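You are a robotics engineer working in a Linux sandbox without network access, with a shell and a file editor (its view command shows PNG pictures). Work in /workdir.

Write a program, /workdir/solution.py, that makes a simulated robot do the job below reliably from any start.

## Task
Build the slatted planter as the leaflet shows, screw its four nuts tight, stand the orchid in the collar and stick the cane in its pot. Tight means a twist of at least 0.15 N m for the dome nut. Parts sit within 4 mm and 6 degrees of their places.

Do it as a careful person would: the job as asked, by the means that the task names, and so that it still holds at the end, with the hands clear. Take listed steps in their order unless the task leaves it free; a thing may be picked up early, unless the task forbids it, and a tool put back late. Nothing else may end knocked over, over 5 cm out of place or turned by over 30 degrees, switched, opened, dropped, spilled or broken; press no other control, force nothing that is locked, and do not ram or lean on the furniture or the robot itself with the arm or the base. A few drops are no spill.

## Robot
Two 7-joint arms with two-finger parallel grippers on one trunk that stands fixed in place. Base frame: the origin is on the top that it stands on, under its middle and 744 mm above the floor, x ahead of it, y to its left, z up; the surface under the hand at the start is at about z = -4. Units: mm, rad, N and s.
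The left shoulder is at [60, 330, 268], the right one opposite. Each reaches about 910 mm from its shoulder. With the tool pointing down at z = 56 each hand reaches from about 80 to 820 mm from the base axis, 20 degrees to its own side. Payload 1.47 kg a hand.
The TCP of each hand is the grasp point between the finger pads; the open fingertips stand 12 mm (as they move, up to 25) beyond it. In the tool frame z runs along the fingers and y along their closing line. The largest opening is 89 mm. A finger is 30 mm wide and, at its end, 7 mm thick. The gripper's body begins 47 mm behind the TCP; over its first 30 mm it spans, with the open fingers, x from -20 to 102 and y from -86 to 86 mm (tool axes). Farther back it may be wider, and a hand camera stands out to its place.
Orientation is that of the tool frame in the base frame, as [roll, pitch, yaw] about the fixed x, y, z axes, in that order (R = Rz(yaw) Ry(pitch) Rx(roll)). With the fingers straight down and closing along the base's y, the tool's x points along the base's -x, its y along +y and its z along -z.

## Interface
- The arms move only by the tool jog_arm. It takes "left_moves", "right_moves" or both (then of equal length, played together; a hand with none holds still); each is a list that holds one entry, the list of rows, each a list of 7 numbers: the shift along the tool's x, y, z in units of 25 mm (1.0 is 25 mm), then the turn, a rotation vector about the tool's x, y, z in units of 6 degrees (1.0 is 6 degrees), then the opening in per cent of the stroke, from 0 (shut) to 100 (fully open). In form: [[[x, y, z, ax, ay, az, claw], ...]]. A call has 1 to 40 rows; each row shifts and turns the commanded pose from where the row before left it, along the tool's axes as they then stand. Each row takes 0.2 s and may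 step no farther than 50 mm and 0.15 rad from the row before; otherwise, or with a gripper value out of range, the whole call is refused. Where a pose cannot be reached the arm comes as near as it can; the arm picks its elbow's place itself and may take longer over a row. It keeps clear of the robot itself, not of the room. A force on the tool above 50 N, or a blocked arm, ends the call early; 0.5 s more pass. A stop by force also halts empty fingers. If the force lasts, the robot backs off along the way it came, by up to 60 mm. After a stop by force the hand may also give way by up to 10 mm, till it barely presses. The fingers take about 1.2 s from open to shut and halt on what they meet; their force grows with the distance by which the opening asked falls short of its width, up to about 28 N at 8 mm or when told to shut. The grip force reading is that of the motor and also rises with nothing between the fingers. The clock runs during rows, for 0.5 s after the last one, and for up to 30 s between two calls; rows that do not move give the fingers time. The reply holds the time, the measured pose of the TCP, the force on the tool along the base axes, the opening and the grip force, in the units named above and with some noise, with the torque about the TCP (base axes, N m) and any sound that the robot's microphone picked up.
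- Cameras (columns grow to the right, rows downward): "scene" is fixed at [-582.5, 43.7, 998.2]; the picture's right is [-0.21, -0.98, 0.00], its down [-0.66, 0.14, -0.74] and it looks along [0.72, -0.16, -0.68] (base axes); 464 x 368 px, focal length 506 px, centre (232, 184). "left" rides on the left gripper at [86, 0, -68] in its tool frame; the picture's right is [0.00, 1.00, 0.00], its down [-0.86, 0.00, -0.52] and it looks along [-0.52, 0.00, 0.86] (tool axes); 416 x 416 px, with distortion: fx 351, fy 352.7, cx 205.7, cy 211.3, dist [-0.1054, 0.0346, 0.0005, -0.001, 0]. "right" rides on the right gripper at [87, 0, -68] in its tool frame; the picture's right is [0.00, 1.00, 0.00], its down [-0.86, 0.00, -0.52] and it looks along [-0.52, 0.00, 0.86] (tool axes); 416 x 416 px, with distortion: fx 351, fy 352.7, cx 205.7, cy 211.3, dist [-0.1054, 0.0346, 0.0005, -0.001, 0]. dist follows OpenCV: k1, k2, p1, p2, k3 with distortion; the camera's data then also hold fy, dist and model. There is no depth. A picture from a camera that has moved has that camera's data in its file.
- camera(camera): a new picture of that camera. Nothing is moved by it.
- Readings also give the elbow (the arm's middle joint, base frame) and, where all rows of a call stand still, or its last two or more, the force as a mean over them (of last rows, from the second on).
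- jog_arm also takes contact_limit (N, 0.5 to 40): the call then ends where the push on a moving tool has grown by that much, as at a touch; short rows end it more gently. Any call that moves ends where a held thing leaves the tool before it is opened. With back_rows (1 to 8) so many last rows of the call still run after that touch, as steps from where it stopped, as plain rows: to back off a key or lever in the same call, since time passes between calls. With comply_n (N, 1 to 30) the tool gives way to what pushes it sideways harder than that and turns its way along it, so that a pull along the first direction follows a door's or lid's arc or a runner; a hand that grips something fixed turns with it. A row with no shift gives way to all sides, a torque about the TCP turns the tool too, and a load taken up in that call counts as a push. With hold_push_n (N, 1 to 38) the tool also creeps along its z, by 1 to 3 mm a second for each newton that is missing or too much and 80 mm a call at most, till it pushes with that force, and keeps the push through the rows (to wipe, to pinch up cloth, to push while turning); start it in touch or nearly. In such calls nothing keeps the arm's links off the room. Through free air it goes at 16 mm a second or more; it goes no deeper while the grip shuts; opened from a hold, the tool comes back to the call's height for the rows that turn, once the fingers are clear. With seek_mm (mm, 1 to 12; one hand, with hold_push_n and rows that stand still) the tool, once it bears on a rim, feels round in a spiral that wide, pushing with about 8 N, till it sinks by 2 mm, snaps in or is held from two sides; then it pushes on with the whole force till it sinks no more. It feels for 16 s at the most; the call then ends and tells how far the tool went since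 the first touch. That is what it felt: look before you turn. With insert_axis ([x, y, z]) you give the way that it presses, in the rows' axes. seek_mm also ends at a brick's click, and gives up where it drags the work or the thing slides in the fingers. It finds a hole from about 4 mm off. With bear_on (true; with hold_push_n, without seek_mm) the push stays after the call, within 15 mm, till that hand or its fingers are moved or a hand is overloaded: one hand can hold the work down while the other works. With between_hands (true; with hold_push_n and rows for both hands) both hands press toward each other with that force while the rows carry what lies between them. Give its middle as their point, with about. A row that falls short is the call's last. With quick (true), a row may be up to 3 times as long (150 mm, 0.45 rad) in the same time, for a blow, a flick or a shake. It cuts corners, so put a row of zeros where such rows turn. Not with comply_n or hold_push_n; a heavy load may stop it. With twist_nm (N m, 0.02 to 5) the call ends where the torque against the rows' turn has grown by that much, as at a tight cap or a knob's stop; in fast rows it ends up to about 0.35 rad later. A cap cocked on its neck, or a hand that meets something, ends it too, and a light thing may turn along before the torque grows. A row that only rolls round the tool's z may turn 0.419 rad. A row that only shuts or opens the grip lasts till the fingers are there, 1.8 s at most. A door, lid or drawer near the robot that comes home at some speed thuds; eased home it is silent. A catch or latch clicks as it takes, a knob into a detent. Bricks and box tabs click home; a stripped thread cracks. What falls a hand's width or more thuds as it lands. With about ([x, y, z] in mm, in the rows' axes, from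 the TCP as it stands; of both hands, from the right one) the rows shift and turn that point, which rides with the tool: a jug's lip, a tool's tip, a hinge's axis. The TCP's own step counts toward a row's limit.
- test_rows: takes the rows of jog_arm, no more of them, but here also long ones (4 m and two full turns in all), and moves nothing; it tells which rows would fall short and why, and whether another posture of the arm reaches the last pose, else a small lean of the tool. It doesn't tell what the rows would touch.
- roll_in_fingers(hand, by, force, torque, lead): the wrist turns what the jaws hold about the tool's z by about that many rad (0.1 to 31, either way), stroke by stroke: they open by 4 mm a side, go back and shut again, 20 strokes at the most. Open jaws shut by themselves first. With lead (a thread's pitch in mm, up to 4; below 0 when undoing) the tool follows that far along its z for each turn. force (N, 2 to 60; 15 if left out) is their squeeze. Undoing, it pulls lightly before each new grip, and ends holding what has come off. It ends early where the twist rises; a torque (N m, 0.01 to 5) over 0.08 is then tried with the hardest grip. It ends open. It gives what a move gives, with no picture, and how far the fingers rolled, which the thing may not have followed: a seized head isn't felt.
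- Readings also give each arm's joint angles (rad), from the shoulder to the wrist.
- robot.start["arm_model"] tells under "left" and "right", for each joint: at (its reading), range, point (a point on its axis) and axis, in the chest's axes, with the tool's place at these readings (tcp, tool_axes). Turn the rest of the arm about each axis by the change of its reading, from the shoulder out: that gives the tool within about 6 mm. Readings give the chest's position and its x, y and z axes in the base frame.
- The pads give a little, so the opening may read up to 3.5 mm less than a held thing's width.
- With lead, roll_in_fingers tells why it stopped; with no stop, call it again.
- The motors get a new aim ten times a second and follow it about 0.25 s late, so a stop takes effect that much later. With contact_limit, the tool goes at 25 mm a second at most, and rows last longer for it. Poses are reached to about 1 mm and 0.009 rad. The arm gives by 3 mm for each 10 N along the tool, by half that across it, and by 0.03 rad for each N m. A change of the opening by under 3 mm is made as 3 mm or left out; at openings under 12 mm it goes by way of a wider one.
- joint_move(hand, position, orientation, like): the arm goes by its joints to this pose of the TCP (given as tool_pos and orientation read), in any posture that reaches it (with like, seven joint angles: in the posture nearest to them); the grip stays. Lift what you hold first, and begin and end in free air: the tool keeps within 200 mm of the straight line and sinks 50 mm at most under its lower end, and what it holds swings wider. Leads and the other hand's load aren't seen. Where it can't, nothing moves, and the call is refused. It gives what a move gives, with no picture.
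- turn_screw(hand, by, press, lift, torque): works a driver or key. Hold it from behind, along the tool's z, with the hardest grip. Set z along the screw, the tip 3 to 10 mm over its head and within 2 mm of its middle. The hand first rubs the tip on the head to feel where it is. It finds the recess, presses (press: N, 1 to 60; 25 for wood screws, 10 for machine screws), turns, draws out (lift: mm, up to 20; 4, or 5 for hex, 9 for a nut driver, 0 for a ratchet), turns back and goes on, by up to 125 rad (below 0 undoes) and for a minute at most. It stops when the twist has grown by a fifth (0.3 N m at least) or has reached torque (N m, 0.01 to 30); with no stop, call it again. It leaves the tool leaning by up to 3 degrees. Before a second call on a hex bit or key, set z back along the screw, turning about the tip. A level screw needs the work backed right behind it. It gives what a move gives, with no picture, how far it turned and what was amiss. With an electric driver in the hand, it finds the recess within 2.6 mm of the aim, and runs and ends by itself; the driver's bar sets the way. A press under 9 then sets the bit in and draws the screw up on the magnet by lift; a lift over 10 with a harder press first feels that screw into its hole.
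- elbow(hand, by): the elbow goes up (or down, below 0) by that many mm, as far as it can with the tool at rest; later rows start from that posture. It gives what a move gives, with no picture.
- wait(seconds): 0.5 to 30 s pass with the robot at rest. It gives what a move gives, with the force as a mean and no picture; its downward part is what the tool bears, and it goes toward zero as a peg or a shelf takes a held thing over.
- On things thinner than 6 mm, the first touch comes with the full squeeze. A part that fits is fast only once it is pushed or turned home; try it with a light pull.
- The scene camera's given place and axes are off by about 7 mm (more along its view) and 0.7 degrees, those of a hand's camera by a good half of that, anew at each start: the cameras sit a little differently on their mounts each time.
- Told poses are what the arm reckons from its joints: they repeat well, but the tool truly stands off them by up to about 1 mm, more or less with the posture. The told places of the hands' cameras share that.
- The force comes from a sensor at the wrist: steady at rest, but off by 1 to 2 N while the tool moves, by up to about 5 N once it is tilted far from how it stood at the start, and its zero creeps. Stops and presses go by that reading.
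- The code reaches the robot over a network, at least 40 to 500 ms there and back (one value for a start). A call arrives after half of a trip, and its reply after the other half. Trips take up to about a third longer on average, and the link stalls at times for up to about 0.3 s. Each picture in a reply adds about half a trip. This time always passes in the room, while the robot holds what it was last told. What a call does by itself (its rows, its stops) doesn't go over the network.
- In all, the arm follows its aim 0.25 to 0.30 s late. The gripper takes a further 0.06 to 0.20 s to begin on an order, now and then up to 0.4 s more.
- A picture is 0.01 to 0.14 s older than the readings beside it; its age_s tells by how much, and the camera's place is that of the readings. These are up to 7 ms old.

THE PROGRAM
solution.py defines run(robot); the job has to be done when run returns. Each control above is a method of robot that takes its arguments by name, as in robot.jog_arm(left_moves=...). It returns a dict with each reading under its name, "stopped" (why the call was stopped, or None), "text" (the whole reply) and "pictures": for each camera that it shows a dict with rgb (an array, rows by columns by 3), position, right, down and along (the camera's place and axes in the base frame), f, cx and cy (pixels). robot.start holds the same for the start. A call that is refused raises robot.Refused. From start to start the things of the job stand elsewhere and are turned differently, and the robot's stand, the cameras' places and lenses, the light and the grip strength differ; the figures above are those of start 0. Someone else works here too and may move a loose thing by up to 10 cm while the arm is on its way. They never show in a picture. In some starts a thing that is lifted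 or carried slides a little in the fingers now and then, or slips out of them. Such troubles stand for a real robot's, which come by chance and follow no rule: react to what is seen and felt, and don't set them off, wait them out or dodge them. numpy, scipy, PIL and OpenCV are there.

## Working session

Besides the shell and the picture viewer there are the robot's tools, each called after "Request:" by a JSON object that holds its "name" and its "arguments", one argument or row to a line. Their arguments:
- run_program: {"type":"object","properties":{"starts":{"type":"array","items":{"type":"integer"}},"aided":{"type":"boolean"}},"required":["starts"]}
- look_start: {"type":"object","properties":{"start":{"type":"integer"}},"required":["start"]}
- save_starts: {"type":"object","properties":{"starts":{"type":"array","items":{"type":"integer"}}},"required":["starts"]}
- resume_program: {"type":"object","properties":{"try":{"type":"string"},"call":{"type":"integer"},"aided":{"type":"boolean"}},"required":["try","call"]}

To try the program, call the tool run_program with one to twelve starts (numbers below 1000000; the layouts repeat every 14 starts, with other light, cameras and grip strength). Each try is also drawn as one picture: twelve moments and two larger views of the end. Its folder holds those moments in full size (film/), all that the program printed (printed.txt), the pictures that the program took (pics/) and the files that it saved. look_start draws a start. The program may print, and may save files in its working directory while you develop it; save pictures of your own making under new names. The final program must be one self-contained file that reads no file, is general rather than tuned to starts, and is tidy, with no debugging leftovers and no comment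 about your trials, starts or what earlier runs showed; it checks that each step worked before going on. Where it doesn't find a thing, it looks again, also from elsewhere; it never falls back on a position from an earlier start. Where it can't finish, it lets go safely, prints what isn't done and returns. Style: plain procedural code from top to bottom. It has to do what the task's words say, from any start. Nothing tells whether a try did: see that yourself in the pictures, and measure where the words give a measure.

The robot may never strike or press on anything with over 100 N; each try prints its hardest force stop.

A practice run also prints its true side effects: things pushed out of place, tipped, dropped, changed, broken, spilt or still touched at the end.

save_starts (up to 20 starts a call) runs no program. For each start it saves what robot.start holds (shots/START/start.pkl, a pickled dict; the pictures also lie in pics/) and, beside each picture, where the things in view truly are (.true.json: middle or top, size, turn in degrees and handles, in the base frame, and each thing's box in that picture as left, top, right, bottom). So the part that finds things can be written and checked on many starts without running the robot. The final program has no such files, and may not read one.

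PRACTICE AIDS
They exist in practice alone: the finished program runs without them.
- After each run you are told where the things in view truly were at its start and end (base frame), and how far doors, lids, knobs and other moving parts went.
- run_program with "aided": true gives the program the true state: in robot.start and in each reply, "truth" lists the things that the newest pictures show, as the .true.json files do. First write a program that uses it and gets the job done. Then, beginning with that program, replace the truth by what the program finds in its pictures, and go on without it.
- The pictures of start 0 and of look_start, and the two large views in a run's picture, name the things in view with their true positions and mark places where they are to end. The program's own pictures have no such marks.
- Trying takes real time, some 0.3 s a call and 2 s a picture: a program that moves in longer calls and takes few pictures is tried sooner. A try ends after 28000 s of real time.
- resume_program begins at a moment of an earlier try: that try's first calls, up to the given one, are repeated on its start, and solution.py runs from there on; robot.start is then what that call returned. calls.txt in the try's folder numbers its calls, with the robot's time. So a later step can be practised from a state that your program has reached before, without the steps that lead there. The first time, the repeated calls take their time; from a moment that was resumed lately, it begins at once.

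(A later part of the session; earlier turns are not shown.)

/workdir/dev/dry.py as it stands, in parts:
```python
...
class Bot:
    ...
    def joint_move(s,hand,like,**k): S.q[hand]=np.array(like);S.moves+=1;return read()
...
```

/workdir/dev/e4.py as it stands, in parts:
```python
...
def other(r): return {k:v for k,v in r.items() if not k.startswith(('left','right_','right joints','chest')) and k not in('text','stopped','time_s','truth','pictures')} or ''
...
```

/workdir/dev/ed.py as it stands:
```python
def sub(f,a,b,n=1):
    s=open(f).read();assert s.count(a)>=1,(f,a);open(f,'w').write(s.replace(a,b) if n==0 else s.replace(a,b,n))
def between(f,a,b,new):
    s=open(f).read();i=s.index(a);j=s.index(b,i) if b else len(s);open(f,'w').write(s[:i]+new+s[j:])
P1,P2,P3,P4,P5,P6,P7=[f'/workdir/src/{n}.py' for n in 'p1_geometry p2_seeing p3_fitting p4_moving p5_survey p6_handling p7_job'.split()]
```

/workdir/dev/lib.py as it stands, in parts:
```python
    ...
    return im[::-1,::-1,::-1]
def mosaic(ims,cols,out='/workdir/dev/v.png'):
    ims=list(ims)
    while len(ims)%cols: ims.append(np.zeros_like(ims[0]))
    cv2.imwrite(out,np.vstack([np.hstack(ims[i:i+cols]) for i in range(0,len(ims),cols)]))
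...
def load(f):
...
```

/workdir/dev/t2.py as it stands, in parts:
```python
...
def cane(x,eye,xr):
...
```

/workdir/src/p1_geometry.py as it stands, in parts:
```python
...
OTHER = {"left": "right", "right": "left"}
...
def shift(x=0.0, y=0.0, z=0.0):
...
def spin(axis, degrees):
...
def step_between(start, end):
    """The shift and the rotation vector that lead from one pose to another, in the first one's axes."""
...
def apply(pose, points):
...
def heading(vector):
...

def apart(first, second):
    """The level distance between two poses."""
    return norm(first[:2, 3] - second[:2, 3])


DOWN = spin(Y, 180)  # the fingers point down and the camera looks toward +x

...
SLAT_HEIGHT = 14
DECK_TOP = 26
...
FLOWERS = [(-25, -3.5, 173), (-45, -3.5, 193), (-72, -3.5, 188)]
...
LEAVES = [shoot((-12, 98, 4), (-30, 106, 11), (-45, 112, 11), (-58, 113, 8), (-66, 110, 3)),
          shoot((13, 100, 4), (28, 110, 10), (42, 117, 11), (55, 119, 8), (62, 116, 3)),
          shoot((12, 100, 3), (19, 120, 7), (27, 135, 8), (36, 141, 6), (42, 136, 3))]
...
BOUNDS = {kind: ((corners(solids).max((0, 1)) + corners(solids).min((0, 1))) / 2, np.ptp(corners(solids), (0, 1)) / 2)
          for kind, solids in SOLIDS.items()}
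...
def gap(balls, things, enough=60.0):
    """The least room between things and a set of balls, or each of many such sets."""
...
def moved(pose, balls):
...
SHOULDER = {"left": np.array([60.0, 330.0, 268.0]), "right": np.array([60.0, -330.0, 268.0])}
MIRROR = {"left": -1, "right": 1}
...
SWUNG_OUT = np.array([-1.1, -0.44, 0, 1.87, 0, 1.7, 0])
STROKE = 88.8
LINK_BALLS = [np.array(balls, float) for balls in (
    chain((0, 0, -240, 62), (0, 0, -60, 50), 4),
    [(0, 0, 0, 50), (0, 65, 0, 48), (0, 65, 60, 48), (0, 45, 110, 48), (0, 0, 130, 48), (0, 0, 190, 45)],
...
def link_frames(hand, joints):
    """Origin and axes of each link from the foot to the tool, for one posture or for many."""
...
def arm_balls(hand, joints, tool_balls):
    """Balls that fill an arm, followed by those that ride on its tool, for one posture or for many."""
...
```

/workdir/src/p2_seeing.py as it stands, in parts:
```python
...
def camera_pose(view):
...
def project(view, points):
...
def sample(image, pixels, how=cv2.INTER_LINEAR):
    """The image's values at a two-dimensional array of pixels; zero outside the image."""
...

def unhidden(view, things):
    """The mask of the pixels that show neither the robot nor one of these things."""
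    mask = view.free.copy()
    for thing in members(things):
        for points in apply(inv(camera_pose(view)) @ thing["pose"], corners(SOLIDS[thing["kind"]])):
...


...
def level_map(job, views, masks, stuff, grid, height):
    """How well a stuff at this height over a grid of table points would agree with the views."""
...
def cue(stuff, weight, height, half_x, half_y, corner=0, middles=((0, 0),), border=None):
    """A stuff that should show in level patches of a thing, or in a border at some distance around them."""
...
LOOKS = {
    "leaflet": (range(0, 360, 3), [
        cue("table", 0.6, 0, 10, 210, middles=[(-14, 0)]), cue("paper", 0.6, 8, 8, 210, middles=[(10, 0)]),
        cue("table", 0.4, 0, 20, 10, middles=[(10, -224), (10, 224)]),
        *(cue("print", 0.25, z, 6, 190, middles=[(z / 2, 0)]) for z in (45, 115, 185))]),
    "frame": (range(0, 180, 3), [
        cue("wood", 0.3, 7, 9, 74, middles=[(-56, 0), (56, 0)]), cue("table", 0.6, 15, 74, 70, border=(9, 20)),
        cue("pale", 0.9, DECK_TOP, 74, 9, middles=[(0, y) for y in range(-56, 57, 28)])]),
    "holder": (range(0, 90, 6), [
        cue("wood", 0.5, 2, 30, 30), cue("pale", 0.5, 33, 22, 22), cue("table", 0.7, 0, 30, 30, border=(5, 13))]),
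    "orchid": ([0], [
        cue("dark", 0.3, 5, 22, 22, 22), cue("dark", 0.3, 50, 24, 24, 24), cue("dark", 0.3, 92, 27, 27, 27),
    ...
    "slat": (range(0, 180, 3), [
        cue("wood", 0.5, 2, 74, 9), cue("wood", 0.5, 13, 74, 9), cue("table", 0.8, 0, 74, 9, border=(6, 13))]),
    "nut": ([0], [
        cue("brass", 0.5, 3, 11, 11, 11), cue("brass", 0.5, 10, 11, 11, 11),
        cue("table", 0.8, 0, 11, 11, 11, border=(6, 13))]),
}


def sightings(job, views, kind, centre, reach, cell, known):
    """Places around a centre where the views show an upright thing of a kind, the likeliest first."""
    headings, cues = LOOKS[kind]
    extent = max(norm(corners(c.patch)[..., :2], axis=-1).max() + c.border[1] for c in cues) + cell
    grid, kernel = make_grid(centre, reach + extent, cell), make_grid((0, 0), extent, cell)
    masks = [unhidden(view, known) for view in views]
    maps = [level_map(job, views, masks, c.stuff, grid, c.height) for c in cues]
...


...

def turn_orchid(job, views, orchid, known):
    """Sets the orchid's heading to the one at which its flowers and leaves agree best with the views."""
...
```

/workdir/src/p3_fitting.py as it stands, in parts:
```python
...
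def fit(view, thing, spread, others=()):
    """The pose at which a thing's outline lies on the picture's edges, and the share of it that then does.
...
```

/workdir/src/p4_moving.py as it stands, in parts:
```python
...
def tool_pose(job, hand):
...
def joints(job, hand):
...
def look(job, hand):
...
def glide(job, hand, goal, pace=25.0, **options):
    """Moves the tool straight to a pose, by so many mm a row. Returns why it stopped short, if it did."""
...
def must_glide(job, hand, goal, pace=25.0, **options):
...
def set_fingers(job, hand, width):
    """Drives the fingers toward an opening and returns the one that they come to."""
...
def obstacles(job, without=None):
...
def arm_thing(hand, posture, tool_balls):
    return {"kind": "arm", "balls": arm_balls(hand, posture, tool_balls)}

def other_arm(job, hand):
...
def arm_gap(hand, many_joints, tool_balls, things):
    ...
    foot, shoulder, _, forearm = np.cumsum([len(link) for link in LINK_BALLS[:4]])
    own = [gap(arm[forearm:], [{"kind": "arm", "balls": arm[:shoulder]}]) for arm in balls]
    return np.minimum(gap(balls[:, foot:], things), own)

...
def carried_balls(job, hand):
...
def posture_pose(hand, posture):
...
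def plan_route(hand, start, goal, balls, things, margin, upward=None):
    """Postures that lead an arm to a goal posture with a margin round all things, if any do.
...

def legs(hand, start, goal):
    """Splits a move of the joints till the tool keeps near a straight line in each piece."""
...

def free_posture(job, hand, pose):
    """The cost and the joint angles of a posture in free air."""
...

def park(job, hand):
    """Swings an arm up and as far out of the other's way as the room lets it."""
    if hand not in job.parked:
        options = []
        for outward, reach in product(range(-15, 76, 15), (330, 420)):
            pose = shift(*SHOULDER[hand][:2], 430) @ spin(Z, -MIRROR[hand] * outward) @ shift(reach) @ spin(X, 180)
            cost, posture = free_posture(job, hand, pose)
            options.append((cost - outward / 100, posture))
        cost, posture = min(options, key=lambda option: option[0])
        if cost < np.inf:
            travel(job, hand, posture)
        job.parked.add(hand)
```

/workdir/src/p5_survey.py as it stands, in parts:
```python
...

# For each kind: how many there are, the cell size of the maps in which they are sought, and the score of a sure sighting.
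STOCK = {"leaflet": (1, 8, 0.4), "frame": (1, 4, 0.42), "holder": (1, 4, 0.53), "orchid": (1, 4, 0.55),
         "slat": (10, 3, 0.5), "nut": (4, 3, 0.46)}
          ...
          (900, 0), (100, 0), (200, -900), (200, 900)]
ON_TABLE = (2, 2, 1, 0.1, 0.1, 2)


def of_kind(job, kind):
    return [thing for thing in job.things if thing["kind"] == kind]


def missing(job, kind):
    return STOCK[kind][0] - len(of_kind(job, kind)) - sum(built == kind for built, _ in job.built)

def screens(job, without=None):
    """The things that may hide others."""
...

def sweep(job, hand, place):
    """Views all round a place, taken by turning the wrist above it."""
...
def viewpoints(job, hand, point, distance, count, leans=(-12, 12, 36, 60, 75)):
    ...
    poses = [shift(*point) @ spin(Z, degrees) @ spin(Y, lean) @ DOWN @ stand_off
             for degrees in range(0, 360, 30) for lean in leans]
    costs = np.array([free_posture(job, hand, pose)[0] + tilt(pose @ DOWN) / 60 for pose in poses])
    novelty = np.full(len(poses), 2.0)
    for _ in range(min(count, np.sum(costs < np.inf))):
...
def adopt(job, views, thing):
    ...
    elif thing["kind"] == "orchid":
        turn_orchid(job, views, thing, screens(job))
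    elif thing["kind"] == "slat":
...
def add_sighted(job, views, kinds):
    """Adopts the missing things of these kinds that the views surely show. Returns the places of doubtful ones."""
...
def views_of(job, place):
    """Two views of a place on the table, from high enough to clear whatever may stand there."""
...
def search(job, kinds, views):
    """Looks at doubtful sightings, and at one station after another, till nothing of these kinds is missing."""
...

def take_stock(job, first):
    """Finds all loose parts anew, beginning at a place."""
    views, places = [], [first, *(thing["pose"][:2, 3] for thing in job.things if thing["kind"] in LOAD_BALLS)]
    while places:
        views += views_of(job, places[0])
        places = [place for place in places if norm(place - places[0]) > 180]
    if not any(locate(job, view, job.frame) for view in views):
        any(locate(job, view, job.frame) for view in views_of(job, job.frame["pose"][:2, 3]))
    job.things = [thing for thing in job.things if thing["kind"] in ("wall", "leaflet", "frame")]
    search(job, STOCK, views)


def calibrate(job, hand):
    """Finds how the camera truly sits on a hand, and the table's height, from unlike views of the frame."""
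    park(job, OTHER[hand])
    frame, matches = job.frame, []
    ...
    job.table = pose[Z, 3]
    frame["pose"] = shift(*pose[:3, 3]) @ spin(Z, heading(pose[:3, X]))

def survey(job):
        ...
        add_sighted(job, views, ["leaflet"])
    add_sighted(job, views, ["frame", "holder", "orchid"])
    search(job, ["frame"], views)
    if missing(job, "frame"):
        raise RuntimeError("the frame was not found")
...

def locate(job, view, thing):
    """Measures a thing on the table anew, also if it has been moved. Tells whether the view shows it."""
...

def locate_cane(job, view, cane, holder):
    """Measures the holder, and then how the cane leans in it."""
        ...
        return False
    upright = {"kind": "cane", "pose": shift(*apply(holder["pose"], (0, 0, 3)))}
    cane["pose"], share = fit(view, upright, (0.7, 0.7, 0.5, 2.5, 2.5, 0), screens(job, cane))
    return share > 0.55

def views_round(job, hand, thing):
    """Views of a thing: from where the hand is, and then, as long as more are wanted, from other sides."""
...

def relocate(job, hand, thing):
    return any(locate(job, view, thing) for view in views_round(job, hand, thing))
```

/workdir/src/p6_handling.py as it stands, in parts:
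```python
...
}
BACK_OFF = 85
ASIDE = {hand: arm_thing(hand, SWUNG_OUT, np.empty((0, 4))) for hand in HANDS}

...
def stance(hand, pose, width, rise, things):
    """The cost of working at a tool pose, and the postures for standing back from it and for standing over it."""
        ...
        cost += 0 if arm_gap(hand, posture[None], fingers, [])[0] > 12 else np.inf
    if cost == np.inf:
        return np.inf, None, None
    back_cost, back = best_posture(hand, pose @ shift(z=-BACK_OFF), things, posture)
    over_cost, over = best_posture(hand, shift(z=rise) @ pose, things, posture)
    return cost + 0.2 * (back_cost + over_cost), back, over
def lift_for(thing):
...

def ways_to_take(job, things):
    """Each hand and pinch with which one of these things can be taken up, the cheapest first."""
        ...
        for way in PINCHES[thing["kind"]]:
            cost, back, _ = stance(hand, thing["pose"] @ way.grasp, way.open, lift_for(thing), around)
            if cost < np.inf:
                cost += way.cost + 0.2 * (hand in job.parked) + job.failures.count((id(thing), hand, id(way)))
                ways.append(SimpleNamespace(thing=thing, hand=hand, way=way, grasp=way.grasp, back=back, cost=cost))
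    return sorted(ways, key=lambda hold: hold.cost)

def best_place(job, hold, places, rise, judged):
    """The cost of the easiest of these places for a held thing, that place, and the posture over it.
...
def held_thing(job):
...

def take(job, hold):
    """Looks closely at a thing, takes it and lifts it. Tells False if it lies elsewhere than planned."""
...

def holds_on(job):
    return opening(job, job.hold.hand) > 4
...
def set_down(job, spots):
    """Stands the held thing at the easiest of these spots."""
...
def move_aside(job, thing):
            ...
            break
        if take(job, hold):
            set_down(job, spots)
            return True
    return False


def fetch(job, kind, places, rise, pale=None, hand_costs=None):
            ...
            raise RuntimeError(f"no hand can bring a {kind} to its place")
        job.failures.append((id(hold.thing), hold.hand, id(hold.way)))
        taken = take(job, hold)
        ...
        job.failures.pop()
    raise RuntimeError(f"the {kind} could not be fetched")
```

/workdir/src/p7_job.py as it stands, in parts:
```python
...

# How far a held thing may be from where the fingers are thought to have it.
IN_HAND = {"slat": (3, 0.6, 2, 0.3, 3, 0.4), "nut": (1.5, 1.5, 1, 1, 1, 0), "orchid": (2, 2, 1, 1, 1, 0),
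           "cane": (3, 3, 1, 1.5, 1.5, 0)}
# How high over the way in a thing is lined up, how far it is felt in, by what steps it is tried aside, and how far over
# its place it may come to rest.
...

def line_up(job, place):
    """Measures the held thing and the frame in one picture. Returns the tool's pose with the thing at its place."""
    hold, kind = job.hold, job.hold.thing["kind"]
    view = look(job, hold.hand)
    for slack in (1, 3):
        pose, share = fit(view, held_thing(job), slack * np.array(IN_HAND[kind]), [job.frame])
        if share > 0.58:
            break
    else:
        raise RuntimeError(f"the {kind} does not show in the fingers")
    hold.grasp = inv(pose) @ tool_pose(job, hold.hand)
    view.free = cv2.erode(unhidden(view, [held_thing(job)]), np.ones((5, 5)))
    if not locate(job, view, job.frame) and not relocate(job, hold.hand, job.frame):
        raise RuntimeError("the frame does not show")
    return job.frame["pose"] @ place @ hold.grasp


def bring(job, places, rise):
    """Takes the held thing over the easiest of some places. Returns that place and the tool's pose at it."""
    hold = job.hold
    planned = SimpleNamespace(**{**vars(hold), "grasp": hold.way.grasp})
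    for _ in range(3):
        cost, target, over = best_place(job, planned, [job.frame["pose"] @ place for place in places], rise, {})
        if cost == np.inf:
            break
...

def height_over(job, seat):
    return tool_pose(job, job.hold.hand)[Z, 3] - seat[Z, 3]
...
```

```bash
cd /workdir/dev && cat > /tmp/e1.py <<'EOF'
import sys;sys.path.insert(0,'/workdir/dev')
from ed import *
# ---- p2
between(P2,'    "frame": (range(0, 180, 3), [','    "holder"','''    "frame": (range(0, 180, 3), [
        cue("wood", 0.3, 7, 9, 74, middles=[(-56, 0), (56, 0)]), cue("table", 0.6, 15, 74, 70, border=(9, 20))]),
''')
between(P2,'    "orchid": ([0], [','    "slat"','''    "orchid": (range(0, 180, 10), [
        cue("dark", 0.2, 5, 22, 22, 22), cue("dark", 0.2, 50, 24, 24, 24), cue("dark", 0.3, 92, 27, 27, 27),
        cue("leaf", 0.4, 114, 12, 8, middles=[(-43, 0), (43, 0)]), cue("table", 0.2, 0, 27, 27, 27, border=(20, 60))]),
''')
sub(P2,'''border=(6, 13))]),
}
''','''border=(6, 13))]),
}
# Further cues of the frame, from its deck upward. Those of its two topmost layers count.
LAYER_CUES = 2 * [cue("pale", 0.45, DECK_TOP, 74, 9, middles=[(0, y) for y in range(-56, 57, 28)])] + [
    cue("dark", 0.45, DECK_TOP + layer * SLAT_HEIGHT, 9, 74, middles=[(-56, 0), (56, 0)]) if layer % 2 else
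    cue("pale", 0.45, DECK_TOP + layer * SLAT_HEIGHT, 74, 9, middles=[(0, -56), (0, 56)]) for layer in range(1, 6)]


def fitted(job, kind):
    """The places on the frame that things of a kind have been fitted to."""
    return [place for each, place in job.built if each == kind]
''')
sub(P2,'''    headings, cues = LOOKS[kind]
''','''    headings, cues = LOOKS[kind]
    if kind == "frame":
        cues = cues + LAYER_CUES[len(fitted(job, "slat")) // 2:][:2]
''')
between(P2,'def turn_orchid',None,'''def turn_orchid(job, views, orchid, known, leeway):
    """Turns the orchid, by some degrees at the most, to where its leaves agree best with the views.

    Where it may be the wrong way round, its flowers count as well.
    """
    masks = [unhidden(view, known) for view in views]
    poses = [orchid["pose"] @ spin(Z, degrees) for degrees in range(-leeway, leeway, 2)]
    marks = {"leaf": [(x, y * half, z) for x, z, half in np.vstack(LEAVES) if half > 5 for y in (-0.8, 0, 0.8)]}
    if leeway > 90:
        marks["paper"] = [(x + dx, y, z + dz) for x, y, z in FLOWERS for dx in (-7, 0, 7) for dz in (-7, 0, 7)]
    score = 0
    for stuff, points in marks.items():
        points = np.array([apply(pose, points) for pose in poses])
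        score += level_map(job, views, masks, stuff, points[..., :2], points[..., Z] - job.table).mean(1)
    orchid["pose"] = poses[np.argmax(sum(np.roll(score, step) for step in (-1, 0, 1)))]


''')
# ---- p1
sub(P1,'STROKE = 88.8\n','STROKE = 88.8\nSELF_MARGIN = 22  # the robot does not come nearer to itself than this\n')
# ---- p4
sub(P4,'''"balls": arm_balls(hand, posture, tool_balls)}''','''"balls": arm_balls(hand, posture, tool_balls) + (0, 0, 0, SELF_MARGIN)}''')
sub(P4,'''    own = [gap(arm[forearm:], [{"kind": "arm", "balls": arm[:shoulder]}]) for arm in balls]
''','''    own = [gap(arm[forearm:], [{"kind": "arm", "balls": arm[:shoulder] + (0, 0, 0, SELF_MARGIN)}]) for arm in balls]
''')
between(P4,'def legs(','def free_posture','''def swing(job, hand, goal, splits=4):
    """Turns the joints to a posture. The move is halved where the tool would stray or the robot refuses it."""
    start, pose = joints(job, hand), posture_pose(hand, goal)
    places = link_frames(hand, np.linspace(start, goal, 9))[-1][0]
    bulge = norm(places - np.linspace(places[0], places[-1], 9), axis=1).max()
    if not splits or (bulge < 150 and places[:, Z].min() > places[[0, -1], Z].min() - 35):
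        angles = Rotation.from_matrix(pose[:3, :3]).as_euler("xyz")
        try:
            job.reading = job.robot.joint_move(hand=hand, position=pose[:3, 3].tolist(), orientation=angles.tolist(),
                                               like=goal.tolist())
        except job.robot.Refused:
            if not splits:
                raise
        else:
            job.aim[hand] = tool_pose(job, hand) if job.reading["stopped"] else pose
            job.parked.discard(hand)
            if job.reading["stopped"]:
                raise RuntimeError(job.reading["stopped"])
            return
    for posture in ((start + goal) / 2, goal):
        swing(job, hand, posture, splits - 1)


def travel(job, hand, goal):
    """Takes the arm to a posture and tells True, if there is a clear way. A carried plant stays upright."""
    with_plant = job.hold and job.hold.hand == hand and job.hold.thing["kind"] == "orchid"
    upward, around = job.hold.grasp[Z, :3] if with_plant else None, [*obstacles(job), other_arm(job, hand)]
    for margin in (30, 12, 4):
        route = plan_route(hand, joints(job, hand), goal, carried_balls(job, hand), around, margin, upward)
        for stop in route:
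            swing(job, hand, stop)
        if route:
            return True
    return False


''')
between(P4,'def park(',None,'''def park(job, hand):
    """Swings an arm up and as far out of the other's way as the room lets it."""
    if hand not in job.parked:
        options = []
        for outward, reach in product(range(-15, 76, 15), (330, 420)):
            pose = shift(*SHOULDER[hand][:2], 430) @ spin(Z, -MIRROR[hand] * outward) @ shift(reach) @ spin(X, 180)
            cost, posture = free_posture(job, hand, pose)
            if cost < np.inf:
                options.append((cost - outward / 100, posture))
        options.sort(key=lambda option: option[0])
        if any(travel(job, hand, posture) for _, posture in options[:3]):
            job.parked.add(hand)


''')
# ---- p5
between(P5,'# For each kind: how many','ON_TABLE','''# For each kind: how many there are, the cell size of the maps in which they are sought, and a sure sighting's score.
STOCK = {"leaflet": (1, 8, 0.4), "frame": (1, 4, 0.42), "holder": (1, 4, 0.53), "orchid": (1, 4, 0.45),
         "slat": (10, 3, 0.5), "nut": (4, 3, 0.46)}
STATIONS = [(350, 0), (350, -450), (350, 450), (700, -250), (700, 250), (50, -650), (50, 650), (550, -750), (550, 750),
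            (900, 0), (100, 0), (200, -900), (200, 900)]
''')
sub(P5,'sum(built == kind for built, _ in job.built)','len(fitted(job, kind))')
between(P5,'        if cost < np.inf:\n            try:','def sweep','''        try:
            arrived = cost < np.inf and travel(job, hand, posture)
        except job.robot.Refused:
            continue
        if arrived:
            yield look(job, hand)


''')
sub(P5,'''             for degrees in range(0, 360, 30) for lean in leans]
''','''             for degrees in range(0, 360, 30) for lean in leans]
    poses = [pose for pose in poses if pose[X, 3] > 0]
''')
sub(P5,'turn_orchid(job, views, thing, screens(job))','turn_orchid(job, views, thing, screens(job), 180)')
sub(P5,'''    add_sighted(job, views, ["frame", "holder", "orchid"])
    search(job, ["frame"], views)
''','''    search(job, ["leaflet", "frame", "holder", "orchid"], views)
''')
between(P5,'def locate(','def locate_cane','''def guesses(job, view, thing, others):
    """Poses at which a view may show a thing: where it was, near there, and as far off as it may have been moved."""
    yield thing["pose"]
    for reach in (25, 130):
        for seen in sightings(job, [view], thing["kind"], thing["pose"][:2, 3], reach, 2.5, others)[:3]:
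            if thing["kind"] == "nut":
                seen["pose"][:3, :3] = thing["pose"][:3, :3]
            yield seen["pose"] @ spin(Z, 180 * (seen["pose"][:3, X] @ thing["pose"][:3, X] < 0))


def best_fit(fits):
    """The best of some fits, which are only made till one is beyond doubt."""
    best = None, -1.0
    for pose, share in fits:
        if share > best[1] + 0.03:
            best = pose, share
        if share > 0.9:
            break
    return best


def locate(job, view, thing):
    """Measures a thing on the table anew, also if it has been moved. Tells whether the view shows it."""
    kind = thing["kind"]
    if kind == "cane":
        return any(locate_cane(job, view, thing, holder) for holder in of_kind(job, "holder"))
    others = [other for other in screens(job, thing) if other["kind"] != "cane"]
    pose, share = best_fit(fit(view, dict(thing, pose=guess), ON_TABLE[kind], others)
                           for guess in guesses(job, view, thing, others))
    if share < 0.6:
        return False
    thing["pose"] = upright(pose)
    if kind == "orchid":
        turn_orchid(job, [view], thing, others, 24)
    return True


''')
sub(P5,'ON_TABLE = (2, 2, 1, 0.1, 0.1, 2)\n','''# How far a thing on the table may be from where it was sighted.
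ON_TABLE = {kind: (2, 2, 1, 0.1, 0.1, 0 if kind in ("nut", "orchid") else 2) for kind in STOCK}
''')
sub(P5,'''    frame["pose"] = shift(*pose[:3, 3]) @ spin(Z, heading(pose[:3, X]))''','''    frame["pose"] = upright(pose)''')
sub(P1,'def apart(','''def upright(pose):
    return shift(*pose[:3, 3]) @ spin(Z, heading(pose[:3, X]))


def apart(''')
EOF
python3 /tmp/e1.py && cat > t32.py <<'EOF'
# frame relocation after a shove, at all stages
from lib import *
rng=np.random.default_rng(1)
for run in sys.argv[1:]:
    out=[]
    for f in sorted(glob.glob(f'/workdir/runs/{run}/v*.pkl'))[26:]:
        job,v,T=load(f)
        if not job.frame: continue
        c=project(v,apply(job.frame['pose'],[(0,0,50)]))[0];d=apply(inv(camera_pose(v)),job.frame['pose'][:3,3])[2]
        if not(60<c[0]<356 and 60<c[1]<356 and d>0): continue
        if job.hold: v.free=cv2.erode(unhidden(v,[held_thing(job)]),np.ones((5,5)))
        true=job.frame['pose'];job.frame['pose']=shift(*apply(spin(Z,rng.uniform(0,360)),(rng.uniform(15,100),0,0)))@true
        t=time.time();ok=locate(job,v,job.frame)
        out.append('%d%s:%s'%(len(job.built),'h' if job.hold else '','%.0f'%apart(true,job.frame['pose']) if ok else '-'))
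    print(run,*out,'%.1fs'%(time.time()-t),flush=True)
EOF
python3 t32.py 015_start14 015_start17 & python3 t32.py 015_start19 015_start23; wait
```

```text
015_start14 0h:0 0:1 1h:- 1:- 2h:- 2:0 3h:- 3:- 4h:- 4:1 5h:- 5:- 6h:- 6:0 7h:- 7:0 8h:- 8:0 9h:- 9:0 10:- 11:- 2.7s
015_start19 0h:0 0:0 1h:- 1:- 2h:- 2:1 3h:- 3:- 4h:- 4:1 5h:- 5:0 6h:- 6:0 7:1 7:2 7:- 7:- 7:- 7:1 7h:- 7:- 8h:- 8:0 9h:- 9:0 10:- 11h:1 11h:0 11:- 2.7s
015_start17 0h:0 0:1 1:0 1:0 1:0 1:0 1h:0 1:0 2h:- 2:0 3h:- 3:- 4h:- 4:0 5h:- 5:0 6h:- 6:0 7h:- 7:- 8h:- 8:0 9h:- 9:0 10:- 11h:1 11h:0 11:0 5.9s
015_start23 0:0 0:1 0:0 0h:- 0:- 1h:- 1:- 2h:- 2:0 3h:- 3:- 4h:- 4:0 5h:- 5:0 6h:- 6:0 7h:- 7:- 8h:- 8:0 9h:- 9h:- 9:- 10:1 10:- 10:- 11h:1 11h:0 11:0 2.6s
```

```bash
cd /workdir/dev && cat > t33.py <<'EOF'
from lib import *
for run in sys.argv[1:]:
    out=[]
    for f in sorted(glob.glob(f'/workdir/runs/{run}/v*.pkl'))[26:]:
        job,v,T=load(f)
        if not job.frame: continue
        c=project(v,apply(job.frame['pose'],[(0,0,50)]))[0];d=apply(inv(camera_pose(v)),job.frame['pose'][:3,3])[2]
        if not(60<c[0]<356 and 60<c[1]<356 and d>0) or job.hold: continue
        true=job.frame['pose'];o=screens(job,job.frame)
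        S=sightings(job,[v],'frame',true[:2,3],130,2.5,o)[:2]
        out.append('%d/%d/%.2f:'%(len(job.built),d,fit(v,job.frame,ON_TABLE['frame'],o)[1])+','.join('%.2f(%.0f %.0f)'%(s['score'],apart(true,s['pose']),(heading(s['pose'][:3,0])-heading(true[:3,0])+90)%180-90) for s in S))
    print(run,*out,flush=True)
EOF
python3 t33.py 015_start19 & python3 t33.py 015_start23; wait
```

```text
015_start23 0/352/0.90:0.71(2 0) 0/512/0.83:0.55(2 0) 0/329/0.93:0.54(2 0) 0/224/0.86: 1/222/0.83: 2/224/0.76:0.40(0 0) 3/226/0.76: 4/236/0.78:0.41(4 -3) 5/239/0.76:0.44(2 -0) 6/239/0.77:0.37(2 0) 7/260/0.78: 8/270/0.85:0.42(2 0) 9/256/0.77: 10/604/0.87:0.46(0 -0) 10/234/0.75: 10/423/0.76: 11/386/0.78:0.41(8 -0)
015_start19 0/213/0.81:0.45(0 2) 1/214/0.81: 2/227/0.78:0.36(2 2) 3/226/0.76: 4/242/0.79:0.50(2 2) 5/238/0.81:0.39(0 -1) 6/256/0.75:0.38(0 2) 7/492/0.88:0.36(0 2) 7/365/0.91:0.41(4 -1) 7/520/0.93: 7/468/0.89: 7/637/0.91: 7/366/0.89:0.50(4 -1) 7/254/0.78:0.35(0 -1) 8/277/0.79:0.46(0 1) 9/263/0.80:0.39(2 1) 10/263/0.74: 11/378/0.84:
```

```bash
cd /workdir/dev && cat > /tmp/e2.py <<'EOF'
import sys;sys.path.insert(0,'/workdir/dev')
from ed import *
sub(P2,'cue("table", 0.6, 15, 74, 70, border=(9, 20))','cue("table", 0.25, 15, 74, 70, border=(9, 20))')
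between(P2,'# Further cues of the frame','def fitted','''# Further cues of the frame, from the table upward. Those of its two topmost layers count.
LAYER_CUES = [cue("table", 0.35, 15, 74, 70, border=(9, 20)),
              cue("pale", 0.9, DECK_TOP, 74, 9, middles=[(0, y) for y in range(-56, 57, 28)])] + [
    cue("dark", 0.45, DECK_TOP + layer * SLAT_HEIGHT, 9, 74, middles=[(-56, 0), (56, 0)]) if layer % 2 else
    cue("pale", 0.45, DECK_TOP + layer * SLAT_HEIGHT, 74, 9, middles=[(0, -56), (0, 56)]) for layer in range(1, 6)]


''')
EOF
python3 /tmp/e2.py; python3 t33.py 015_start19 015_start16 & python3 t33.py 015_start23 015_start25; wait
```

```text
015_start19 0/213/0.81:0.45(0 2) 1/214/0.81: 2/227/0.78:0.39(0 2) 3/226/0.76: 4/242/0.79:0.66(0 2) 5/238/0.81:0.60(0 -1) 6/256/0.75:0.61(2 2) 7/492/0.88:0.56(5 2) 7/365/0.91:0.60(6 -1) 7/520/0.93:0.53(4 2) 7/468/0.89:0.53(4 2) 7/637/0.91:0.49(10 -1) 7/366/0.89:0.67(4 -1) 7/254/0.78:0.58(2 -1) 8/277/0.79:0.66(0 1) 9/263/0.80:0.61(0 -2) 10/263/0.74:0.37(2 1) 11/378/0.84:0.52(2 1)
015_start23 0/352/0.90:0.71(2 0) 0/512/0.83:0.55(2 0) 0/329/0.93:0.54(2 0) 0/224/0.86: 1/222/0.83: 2/224/0.76: 3/226/0.76: 4/236/0.78:0.60(0 0) 5/239/0.76:0.65(0 -0) 6/239/0.77:0.60(2 0) 7/260/0.78:0.49(4 0) 8/270/0.85:0.62(0 0) 9/256/0.77:0.56(5 -0) 10/604/0.87:0.62(0 -0) 10/234/0.75: 10/423/0.76:0.53(8 -0) 11/386/0.78:0.56(8 -0)
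015_start25 0/222/0.77:0.51(2 2) 1/217/0.80: 2/236/0.77:0.42(0 -1) 3/442/0.92:0.53(0 -1) 3/569/0.92: 3/473/0.94: 3/580/0.94: 3/235/0.74: 4/246/0.81:0.67(2 2) 5/249/0.79:0.67(0 -1) 6/254/0.82:0.54(5 2)
015_start16 0/225/0.81: 1/222/0.87: 2/237/0.75:0.37(0 -0) 3/229/0.74: 4/243/0.81:0.63(0 -0) 5/246/0.80:0.59(0 -0) 6/263/0.77:0.67(0 -0) 7/261/0.80:0.53(0 -0) 8/273/0.81:0.62(2 -1) 9/297/0.77:0.65(0 -0) 10/272/0.73: 11/508/0.91:0.45(8 -0) 11/516/0.86:0.43(4 3) 11/543/0.88:0.46(8 -0) 11/456/0.88:0.44(6 -0) 11/508/0.89:0.45(8 -0) 11/516/0.84:0.42(4 3)
```

```bash
cd /workdir/dev && cat > /tmp/e3.py <<'EOF'
import sys;sys.path.insert(0,'/workdir/dev')
from ed import *
between(P2,'# Further cues of the frame','def fitted','\n\n')
between(P2,'    "frame": (range(0, 180, 3), [','    "holder"','')
sub(P2,'def sightings(','''def frame_looks(layers):
    """The headings to try and the cues for the frame with so many layers of slats on it."""
    tops = [cue("pale", 0.45 if layers else 0.9, DECK_TOP, 74, 9, middles=[(0, y) for y in range(-56, 57, 28)])]
    for layer in range(layers):
        height = DECK_TOP + (layer + 1) * SLAT_HEIGHT
        tops.append(cue("pale", 0.45, height, 74, 9, middles=[(0, -56), (0, 56)]) if layer % 2 else
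                    cue("dark", 0.45, height, 9, 74, middles=[(-56, 0), (56, 0)]))
    return range(0, 180, 3), [cue("wood", 0.3, 7, 9, 74, middles=[(-56, 0), (56, 0)]),
                              cue("table", 0.25 if layers else 0.6, 15, 74, 70, border=(9, 20)), *tops[-2:]]


def sightings(''')
between(P2,'    headings, cues = LOOKS[kind]','    extent =','''    headings, cues = frame_looks(len(fitted(job, "slat")) // 2) if kind == "frame" else LOOKS[kind]
''')
between(P5,'ON_TABLE = {','\n\ndef of_kind','''ON_TABLE = {"frame": (4, 4, 1, 0.1, 0.1, 2), "holder": (3, 3, 1, 0.1, 0.1, 3), "orchid": (4, 4, 1, 0.1, 0.1, 0),
            "slat": (2.5, 2.5, 1, 0.1, 0.1, 2), "nut": (2.5, 2.5, 1, 0.1, 0.1, 0)}
''')
EOF
python3 /tmp/e3.py; sed -i 's/and d>0): continue/and d>300): continue/' t32.py; python3 t32.py 015_start19 015_start16 015_start18 & python3 t32.py 015_start23 015_start25 015_start24; wait
```

```text
015_start23 0:0 0:1 0:0 10:1 10:0 11h:1 11h:0 11:0 5.6s
015_start19 7:1 7:2 7:1 7:1 7:1 7:1 11h:1 11h:0 11:0 4.8s
015_start25 3:1 3:2 3:0 3:0 3.0s
015_start16 11:2 11:1 11:3 11:2 11:2 11:2 5.2s
015_start18 9:0 9:1 9:1 9:2 9:0 9:2 2.8s
015_start24 7:0 7:0 7:1 7:1 7:0 7:0 7:1 7:0 7:0 7:1 7:1 7:0 7:1 7:0 7:1 7:0 7:0 7:1 7:1 7:0 7:0 7:1 7:1 2.0s
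```

```bash
cd /workdir/dev && cat > /tmp/e4.py <<'EOF'
import sys;sys.path.insert(0,'/workdir/dev')
from ed import *
sub(P1,'DOWN = spin','''def alike(first, second):
    step = step_between(first, second)
    return norm(step[:3]) < 10 and norm(step[3:]) < 0.12


DOWN = spin''')
between(P5,'def best_fit','def locate(','''def best_fit(view, thing, trials, others):
    """The best fit for some trials, each a pose and a spread. They are only made till one is beyond doubt."""
    best = None, -1.0
    for guess, spread in trials:
        pose, share = fit(view, dict(thing, pose=guess), spread, others)
        if share > best[1] + 0.03:
            best = pose, share
        if share > (0.9 if thing["kind"] == "slat" else 0.7):
            break
    return best


''')
between(P5,'    pose, share = best_fit(fit(','    if share < 0.6','''    trials = ((guess, ON_TABLE[kind]) for guess in guesses(job, view, thing, others))
    pose, share = best_fit(view, thing, trials, others)
''')
between(P5,'def take_stock','def calibrate','''def take_stock(job, first):
    """Finds all loose parts anew, beginning at a place."""
    views, places = [], [first, *(thing["pose"][:2, 3] for thing in job.things if thing["kind"] in ON_TABLE)]
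    while places:
        views += views_of(job, places[0])
        places = [place for place in places if norm(place - places[0]) > 180]
    kept = {"wall", "leaflet", "frame"}
    for thing in [job.frame, *of_kind(job, "orchid")]:
        if any(locate(job, view, thing) for view in views if shows(view, thing)):
            kept.add(thing["kind"])
    job.things = [thing for thing in job.things if thing["kind"] in kept]
    search(job, STOCK, views)


''')
sub(P2,'def unhidden(','''def shows(view, thing):
    """Whether the middle of a thing lies in the free part of a picture."""
    return sample(view.free, project(view, apply(thing["pose"], [[BOUNDS[thing["kind"]][0]]]))).all()


def unhidden(''')
sub(P5,'''    upright = {"kind": "cane", "pose": shift(*apply(holder["pose"], (0, 0, 3)))}
    cane["pose"], share = fit(view, upright, (0.7, 0.7, 0.5, 2.5, 2.5, 0), screens(job, cane))
''','''    plumb = {"kind": "cane", "pose": shift(*apply(holder["pose"], (0, 0, 3)))}
    cane["pose"], share = fit(view, plumb, (0.7, 0.7, 0.5, 3, 3, 0), screens(job, cane))
''')
between(P5,'def relocate',None,'''def relocate(job, hand, thing):
    if not any(locate(job, view, thing) for view in views_round(job, hand, thing)):
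        raise RuntimeError(f"the {thing['kind']} is not where it was seen")


''')
# ---- p6
sub(P6,'''                cost += way.cost + 0.2 * (hand in job.parked) + job.failures.count((id(thing), hand, id(way)))
                ways.append(SimpleNamespace(thing=thing, hand=hand, way=way, grasp=way.grasp, back=back, cost=cost))
''','''                failures = sum(each == hand and alike(pose, failed) for each, failed in job.failures)
                cost += way.cost + 0.2 * (hand in job.parked) + 1.5 * failures
                ways.append(make_hold(thing, hand, way, back=back, cost=cost))
''')
sub(P6,'''            cost, back, _ = stance(hand, thing["pose"] @ way.grasp, way.open, lift_for(thing), around)
''','''            pose = thing["pose"] @ way.grasp
            cost, back, _ = stance(hand, pose, way.open, lift_for(thing), around)
''')
sub(P6,'def ways_to_take','''def make_hold(thing, hand, way, **more):
    """A hand's hold on a thing. The grasp is the tool's pose in the thing's frame."""
    return SimpleNamespace(thing=thing, hand=hand, way=way, grasp=way.grasp, in_place=False, **more)


def ways_to_take''')
between(P6,'def take(job','def holds_on','''def measure_hold(job):
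    """Measures how the held thing lies in the fingers. Returns the view."""
    hold, thing = job.hold, held_thing(job)
    view = look(job, hold.hand)
    trials = [(thing["pose"], spread) for spread in IN_HAND[thing["kind"]]]
    pose, share = best_fit(view, thing, trials, [job.frame])
    if share < 0.55 or not holds_on(job):
        raise RuntimeError(f"the {thing['kind']} does not show in the fingers")
    hold.grasp = inv(pose) @ tool_pose(job, hold.hand)
    return view


def close_on(job, hold, pose):
    """Brings the open fingers to a pose and shuts them. Tells whether they hold the thing; else they draw back."""
    hand, way = hold.hand, hold.way
    set_fingers(job, hand, way.open)
    must_glide(job, hand, pose @ shift(z=-BACK_OFF if hold.thing["kind"] == "orchid" else -30))
    if not glide(job, hand, pose, 3, contact_limit=5) and abs(set_fingers(job, hand, 0) - way.width) < 3.5:
        job.hold = hold
        return True
    set_fingers(job, hand, way.open)
    must_glide(job, hand, pose @ shift(z=-BACK_OFF), 15)
    return False


def take(job, hold):
    """Looks closely at a thing, takes it and lifts it. Tells False if that has to be planned anew."""
    hand, thing = hold.hand, hold.thing
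    planned = thing["pose"] @ hold.grasp
    job.failures.append((hand, planned))
    park(job, OTHER[hand])
    set_fingers(job, hand, max(hold.way.open, 60))
    if not travel(job, hand, hold.back):
        return False
    relocate(job, hand, thing)
    if not alike(thing["pose"] @ hold.grasp, planned):
        return False
    if not close_on(job, hold, thing["pose"] @ hold.grasp):
        relocate(job, hand, thing)
        return False
    hold.grasp = inv(thing["pose"]) @ tool_pose(job, hand)
    job.things = [other for other in job.things if other is not thing]
    must_glide(job, hand, shift(*lift_for(thing) * thing["pose"][:3, Z]) @ job.aim[hand], 8)
    measure_hold(job)
    return True


''')
sub(P6,'''    if cost == np.inf:
        raise RuntimeError(f"there is no room to set the {hold.thing['kind']} down")
    travel(job, hold.hand, over)
''','''    if cost == np.inf or not travel(job, hold.hand, over):
        raise RuntimeError(f"there is no room to set the {hold.thing['kind']} down")
''')
between(P6,'        job.failures.append((id(hold','    raise RuntimeError(f"the {kind} could not','''        if take(job, hold):
            if halt is None:
                return
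            set_down(job, [halt])
''')
sub(P6,'BACK_OFF = 85\n','''# How far a held thing may be from where the fingers are thought to have it: as a rule, and after it has slid.
IN_HAND = {"slat": [(3, 1.2, 2, 0.3, 2, 0.7), (25, 1.2, 2, 0.3, 2, 0.7), (6, 1.2, 4, 0.3, 9, 0.7)],
           "nut": [(1.5, 1.5, 1, 1, 1, 0), (4, 1.5, 3, 4, 4, 0)],
           "orchid": [(2, 2, 1, 1, 1, 0), (6, 6, 3, 3, 3, 0)],
           "cane": [(3, 3, 1, 1.5, 1.5, 0), (9, 9, 3, 4.5, 4.5, 0)]}
BACK_OFF = 85
''')
# ---- p7
between(P7,'# How far a held thing may be','# How high over','')
between(P7,'def line_up','def height_over','''def line_up(job, place):
    """Measures the held thing and the frame in one picture. Returns the tool's pose with the thing at its place."""
    view = measure_hold(job)
    view.free = cv2.erode(unhidden(view, [held_thing(job)]), np.ones((5, 5)))
    if not locate(job, view, job.frame):
        relocate(job, job.hold.hand, job.frame)
    return job.frame["pose"] @ place @ job.hold.grasp


def bring(job, places, rise):
    """Takes the held thing over the easiest of some places. Returns that place and the tool's pose at it."""
    hold = job.hold
    for _ in range(4):
        cost, target, over = best_place(job, hold, [job.frame["pose"] @ place for place in places], rise, {})
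        if cost == np.inf or not travel(job, hold.hand, over):
            break
        place = inv(job.frame["pose"]) @ target
        seat = line_up(job, place)
        if alike(job.aim[hold.hand], shift(z=rise) @ seat):
            return place, seat
    raise RuntimeError(f"the {hold.thing['kind']} cannot be brought to its place")


''')
EOF
python3 /tmp/e4.py; grep -n "planned" ../src_bak2/p7*.py ../src_bak1/p7*.py | head; grep -n "fit cane\|fit orchid" ../runs/015_start1[47]/printed.txt | cut -c1-200
```

```text
../runs/015_start14/printed.txt:603:  fit orchid (803.1 -323.7 -3.2 h-6.0 t0.1) d[ 1.07  0.42  0.27 -0.04 -0.03  0.02] share 0.81 [0.2s]
../runs/015_start14/printed.txt:629:  fit orchid (360.3 -39.8 -3.3 h-0.0 t0.0) d[ 0.35  0.23  0.2  -0.    0.04 -0.02] share 0.90 [0.2s]
../runs/015_start14/printed.txt:641:  fit orchid (486.3 -163.1 137.7 h-51.9 t0.0) d[ 0.31  0.24  0.13 -0.13  0.15  0.  ] share 0.78 [0.2s]
../runs/015_start14/printed.txt:659:  fit orchid (486.6 -163.7 23.4 h-51.2 t0.1) d[ 0.33 -0.03  0.28  0.    0.12 -0.  ] share 0.87 [0.2s]
../runs/015_start14/printed.txt:668:  fit cane (752.8 -453.0 -1.3 h0.0 t2.4) d[ 0.12 -0.05 -0.07  0.65  2.32 -0.  ] share 0.88 [0.1s]
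../runs/015_start14/printed.txt:680:  fit cane (484.1 -163.7 244.3 h68.9 t0.8) d[ 2.69  0.1   0.28 -0.36 -1.47  0.  ] share 0.97 [0.1s]
../runs/015_start14/printed.txt:687:  fit cane (486.5 -163.4 139.6 h68.2 t0.6) d[ 0.19 -0.51  0.67 -0.25  0.33  0.  ] share 0.85 [0.1s]
../runs/015_start14/printed.txt:703:  fit cane (487.3 -163.9 86.4 h67.3 t0.5) d[-0.51  0.15 -0.47  0.44  0.22  0.  ] share 0.86 [0.1s]
../runs/015_start17/printed.txt:671:  fit orchid (533.9 -204.9 -0.4 h60.0 t0.0) d[-0.79 -0.39  0.28 -0.    0.03 -0.  ] share 0.84 [0.2s]
../runs/015_start17/printed.txt:683:  fit orchid (476.8 143.0 140.0 h-4.3 t0.8) d[-1.    0.18 -0.77  0.28  0.62 -0.  ] share 0.76 [0.2s]
../runs/015_start17/printed.txt:701:  fit orchid (478.8 143.0 26.2 h-4.4 t0.1) d[ 0.41  0.11  0.35  0.1   0.01 -0.  ] share 0.88 [0.2s]
../runs/015_start17/printed.txt:711:  fit cane (389.6 -228.9 2.1 h0.0 t3.0) d[-0.04 -0.14 -0.03  2.18  2.13 -0.  ] share 0.96 [0.1s]
../runs/015_start17/printed.txt:723:  fit cane (474.7 140.2 246.8 h55.3 t2.4) d[ 0.99 -1.5  -0.07 -0.5  -0.2   0.  ] share 0.85 [0.1s]
../runs/015_start17/printed.txt:730:  fit cane (474.2 144.4 142.3 h55.3 t1.7) d[-1.82  3.24  0.21  1.51  0.96  0.  ] share 0.78 [0.1s]
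../runs/015_start17/printed.txt:754:  fit cane (478.4 143.0 89.7 h55.4 t0.5) d[-0.27 -0.01  0.11  0.01 -0.55 -0.  ] share 0.73 [0.1s]
```

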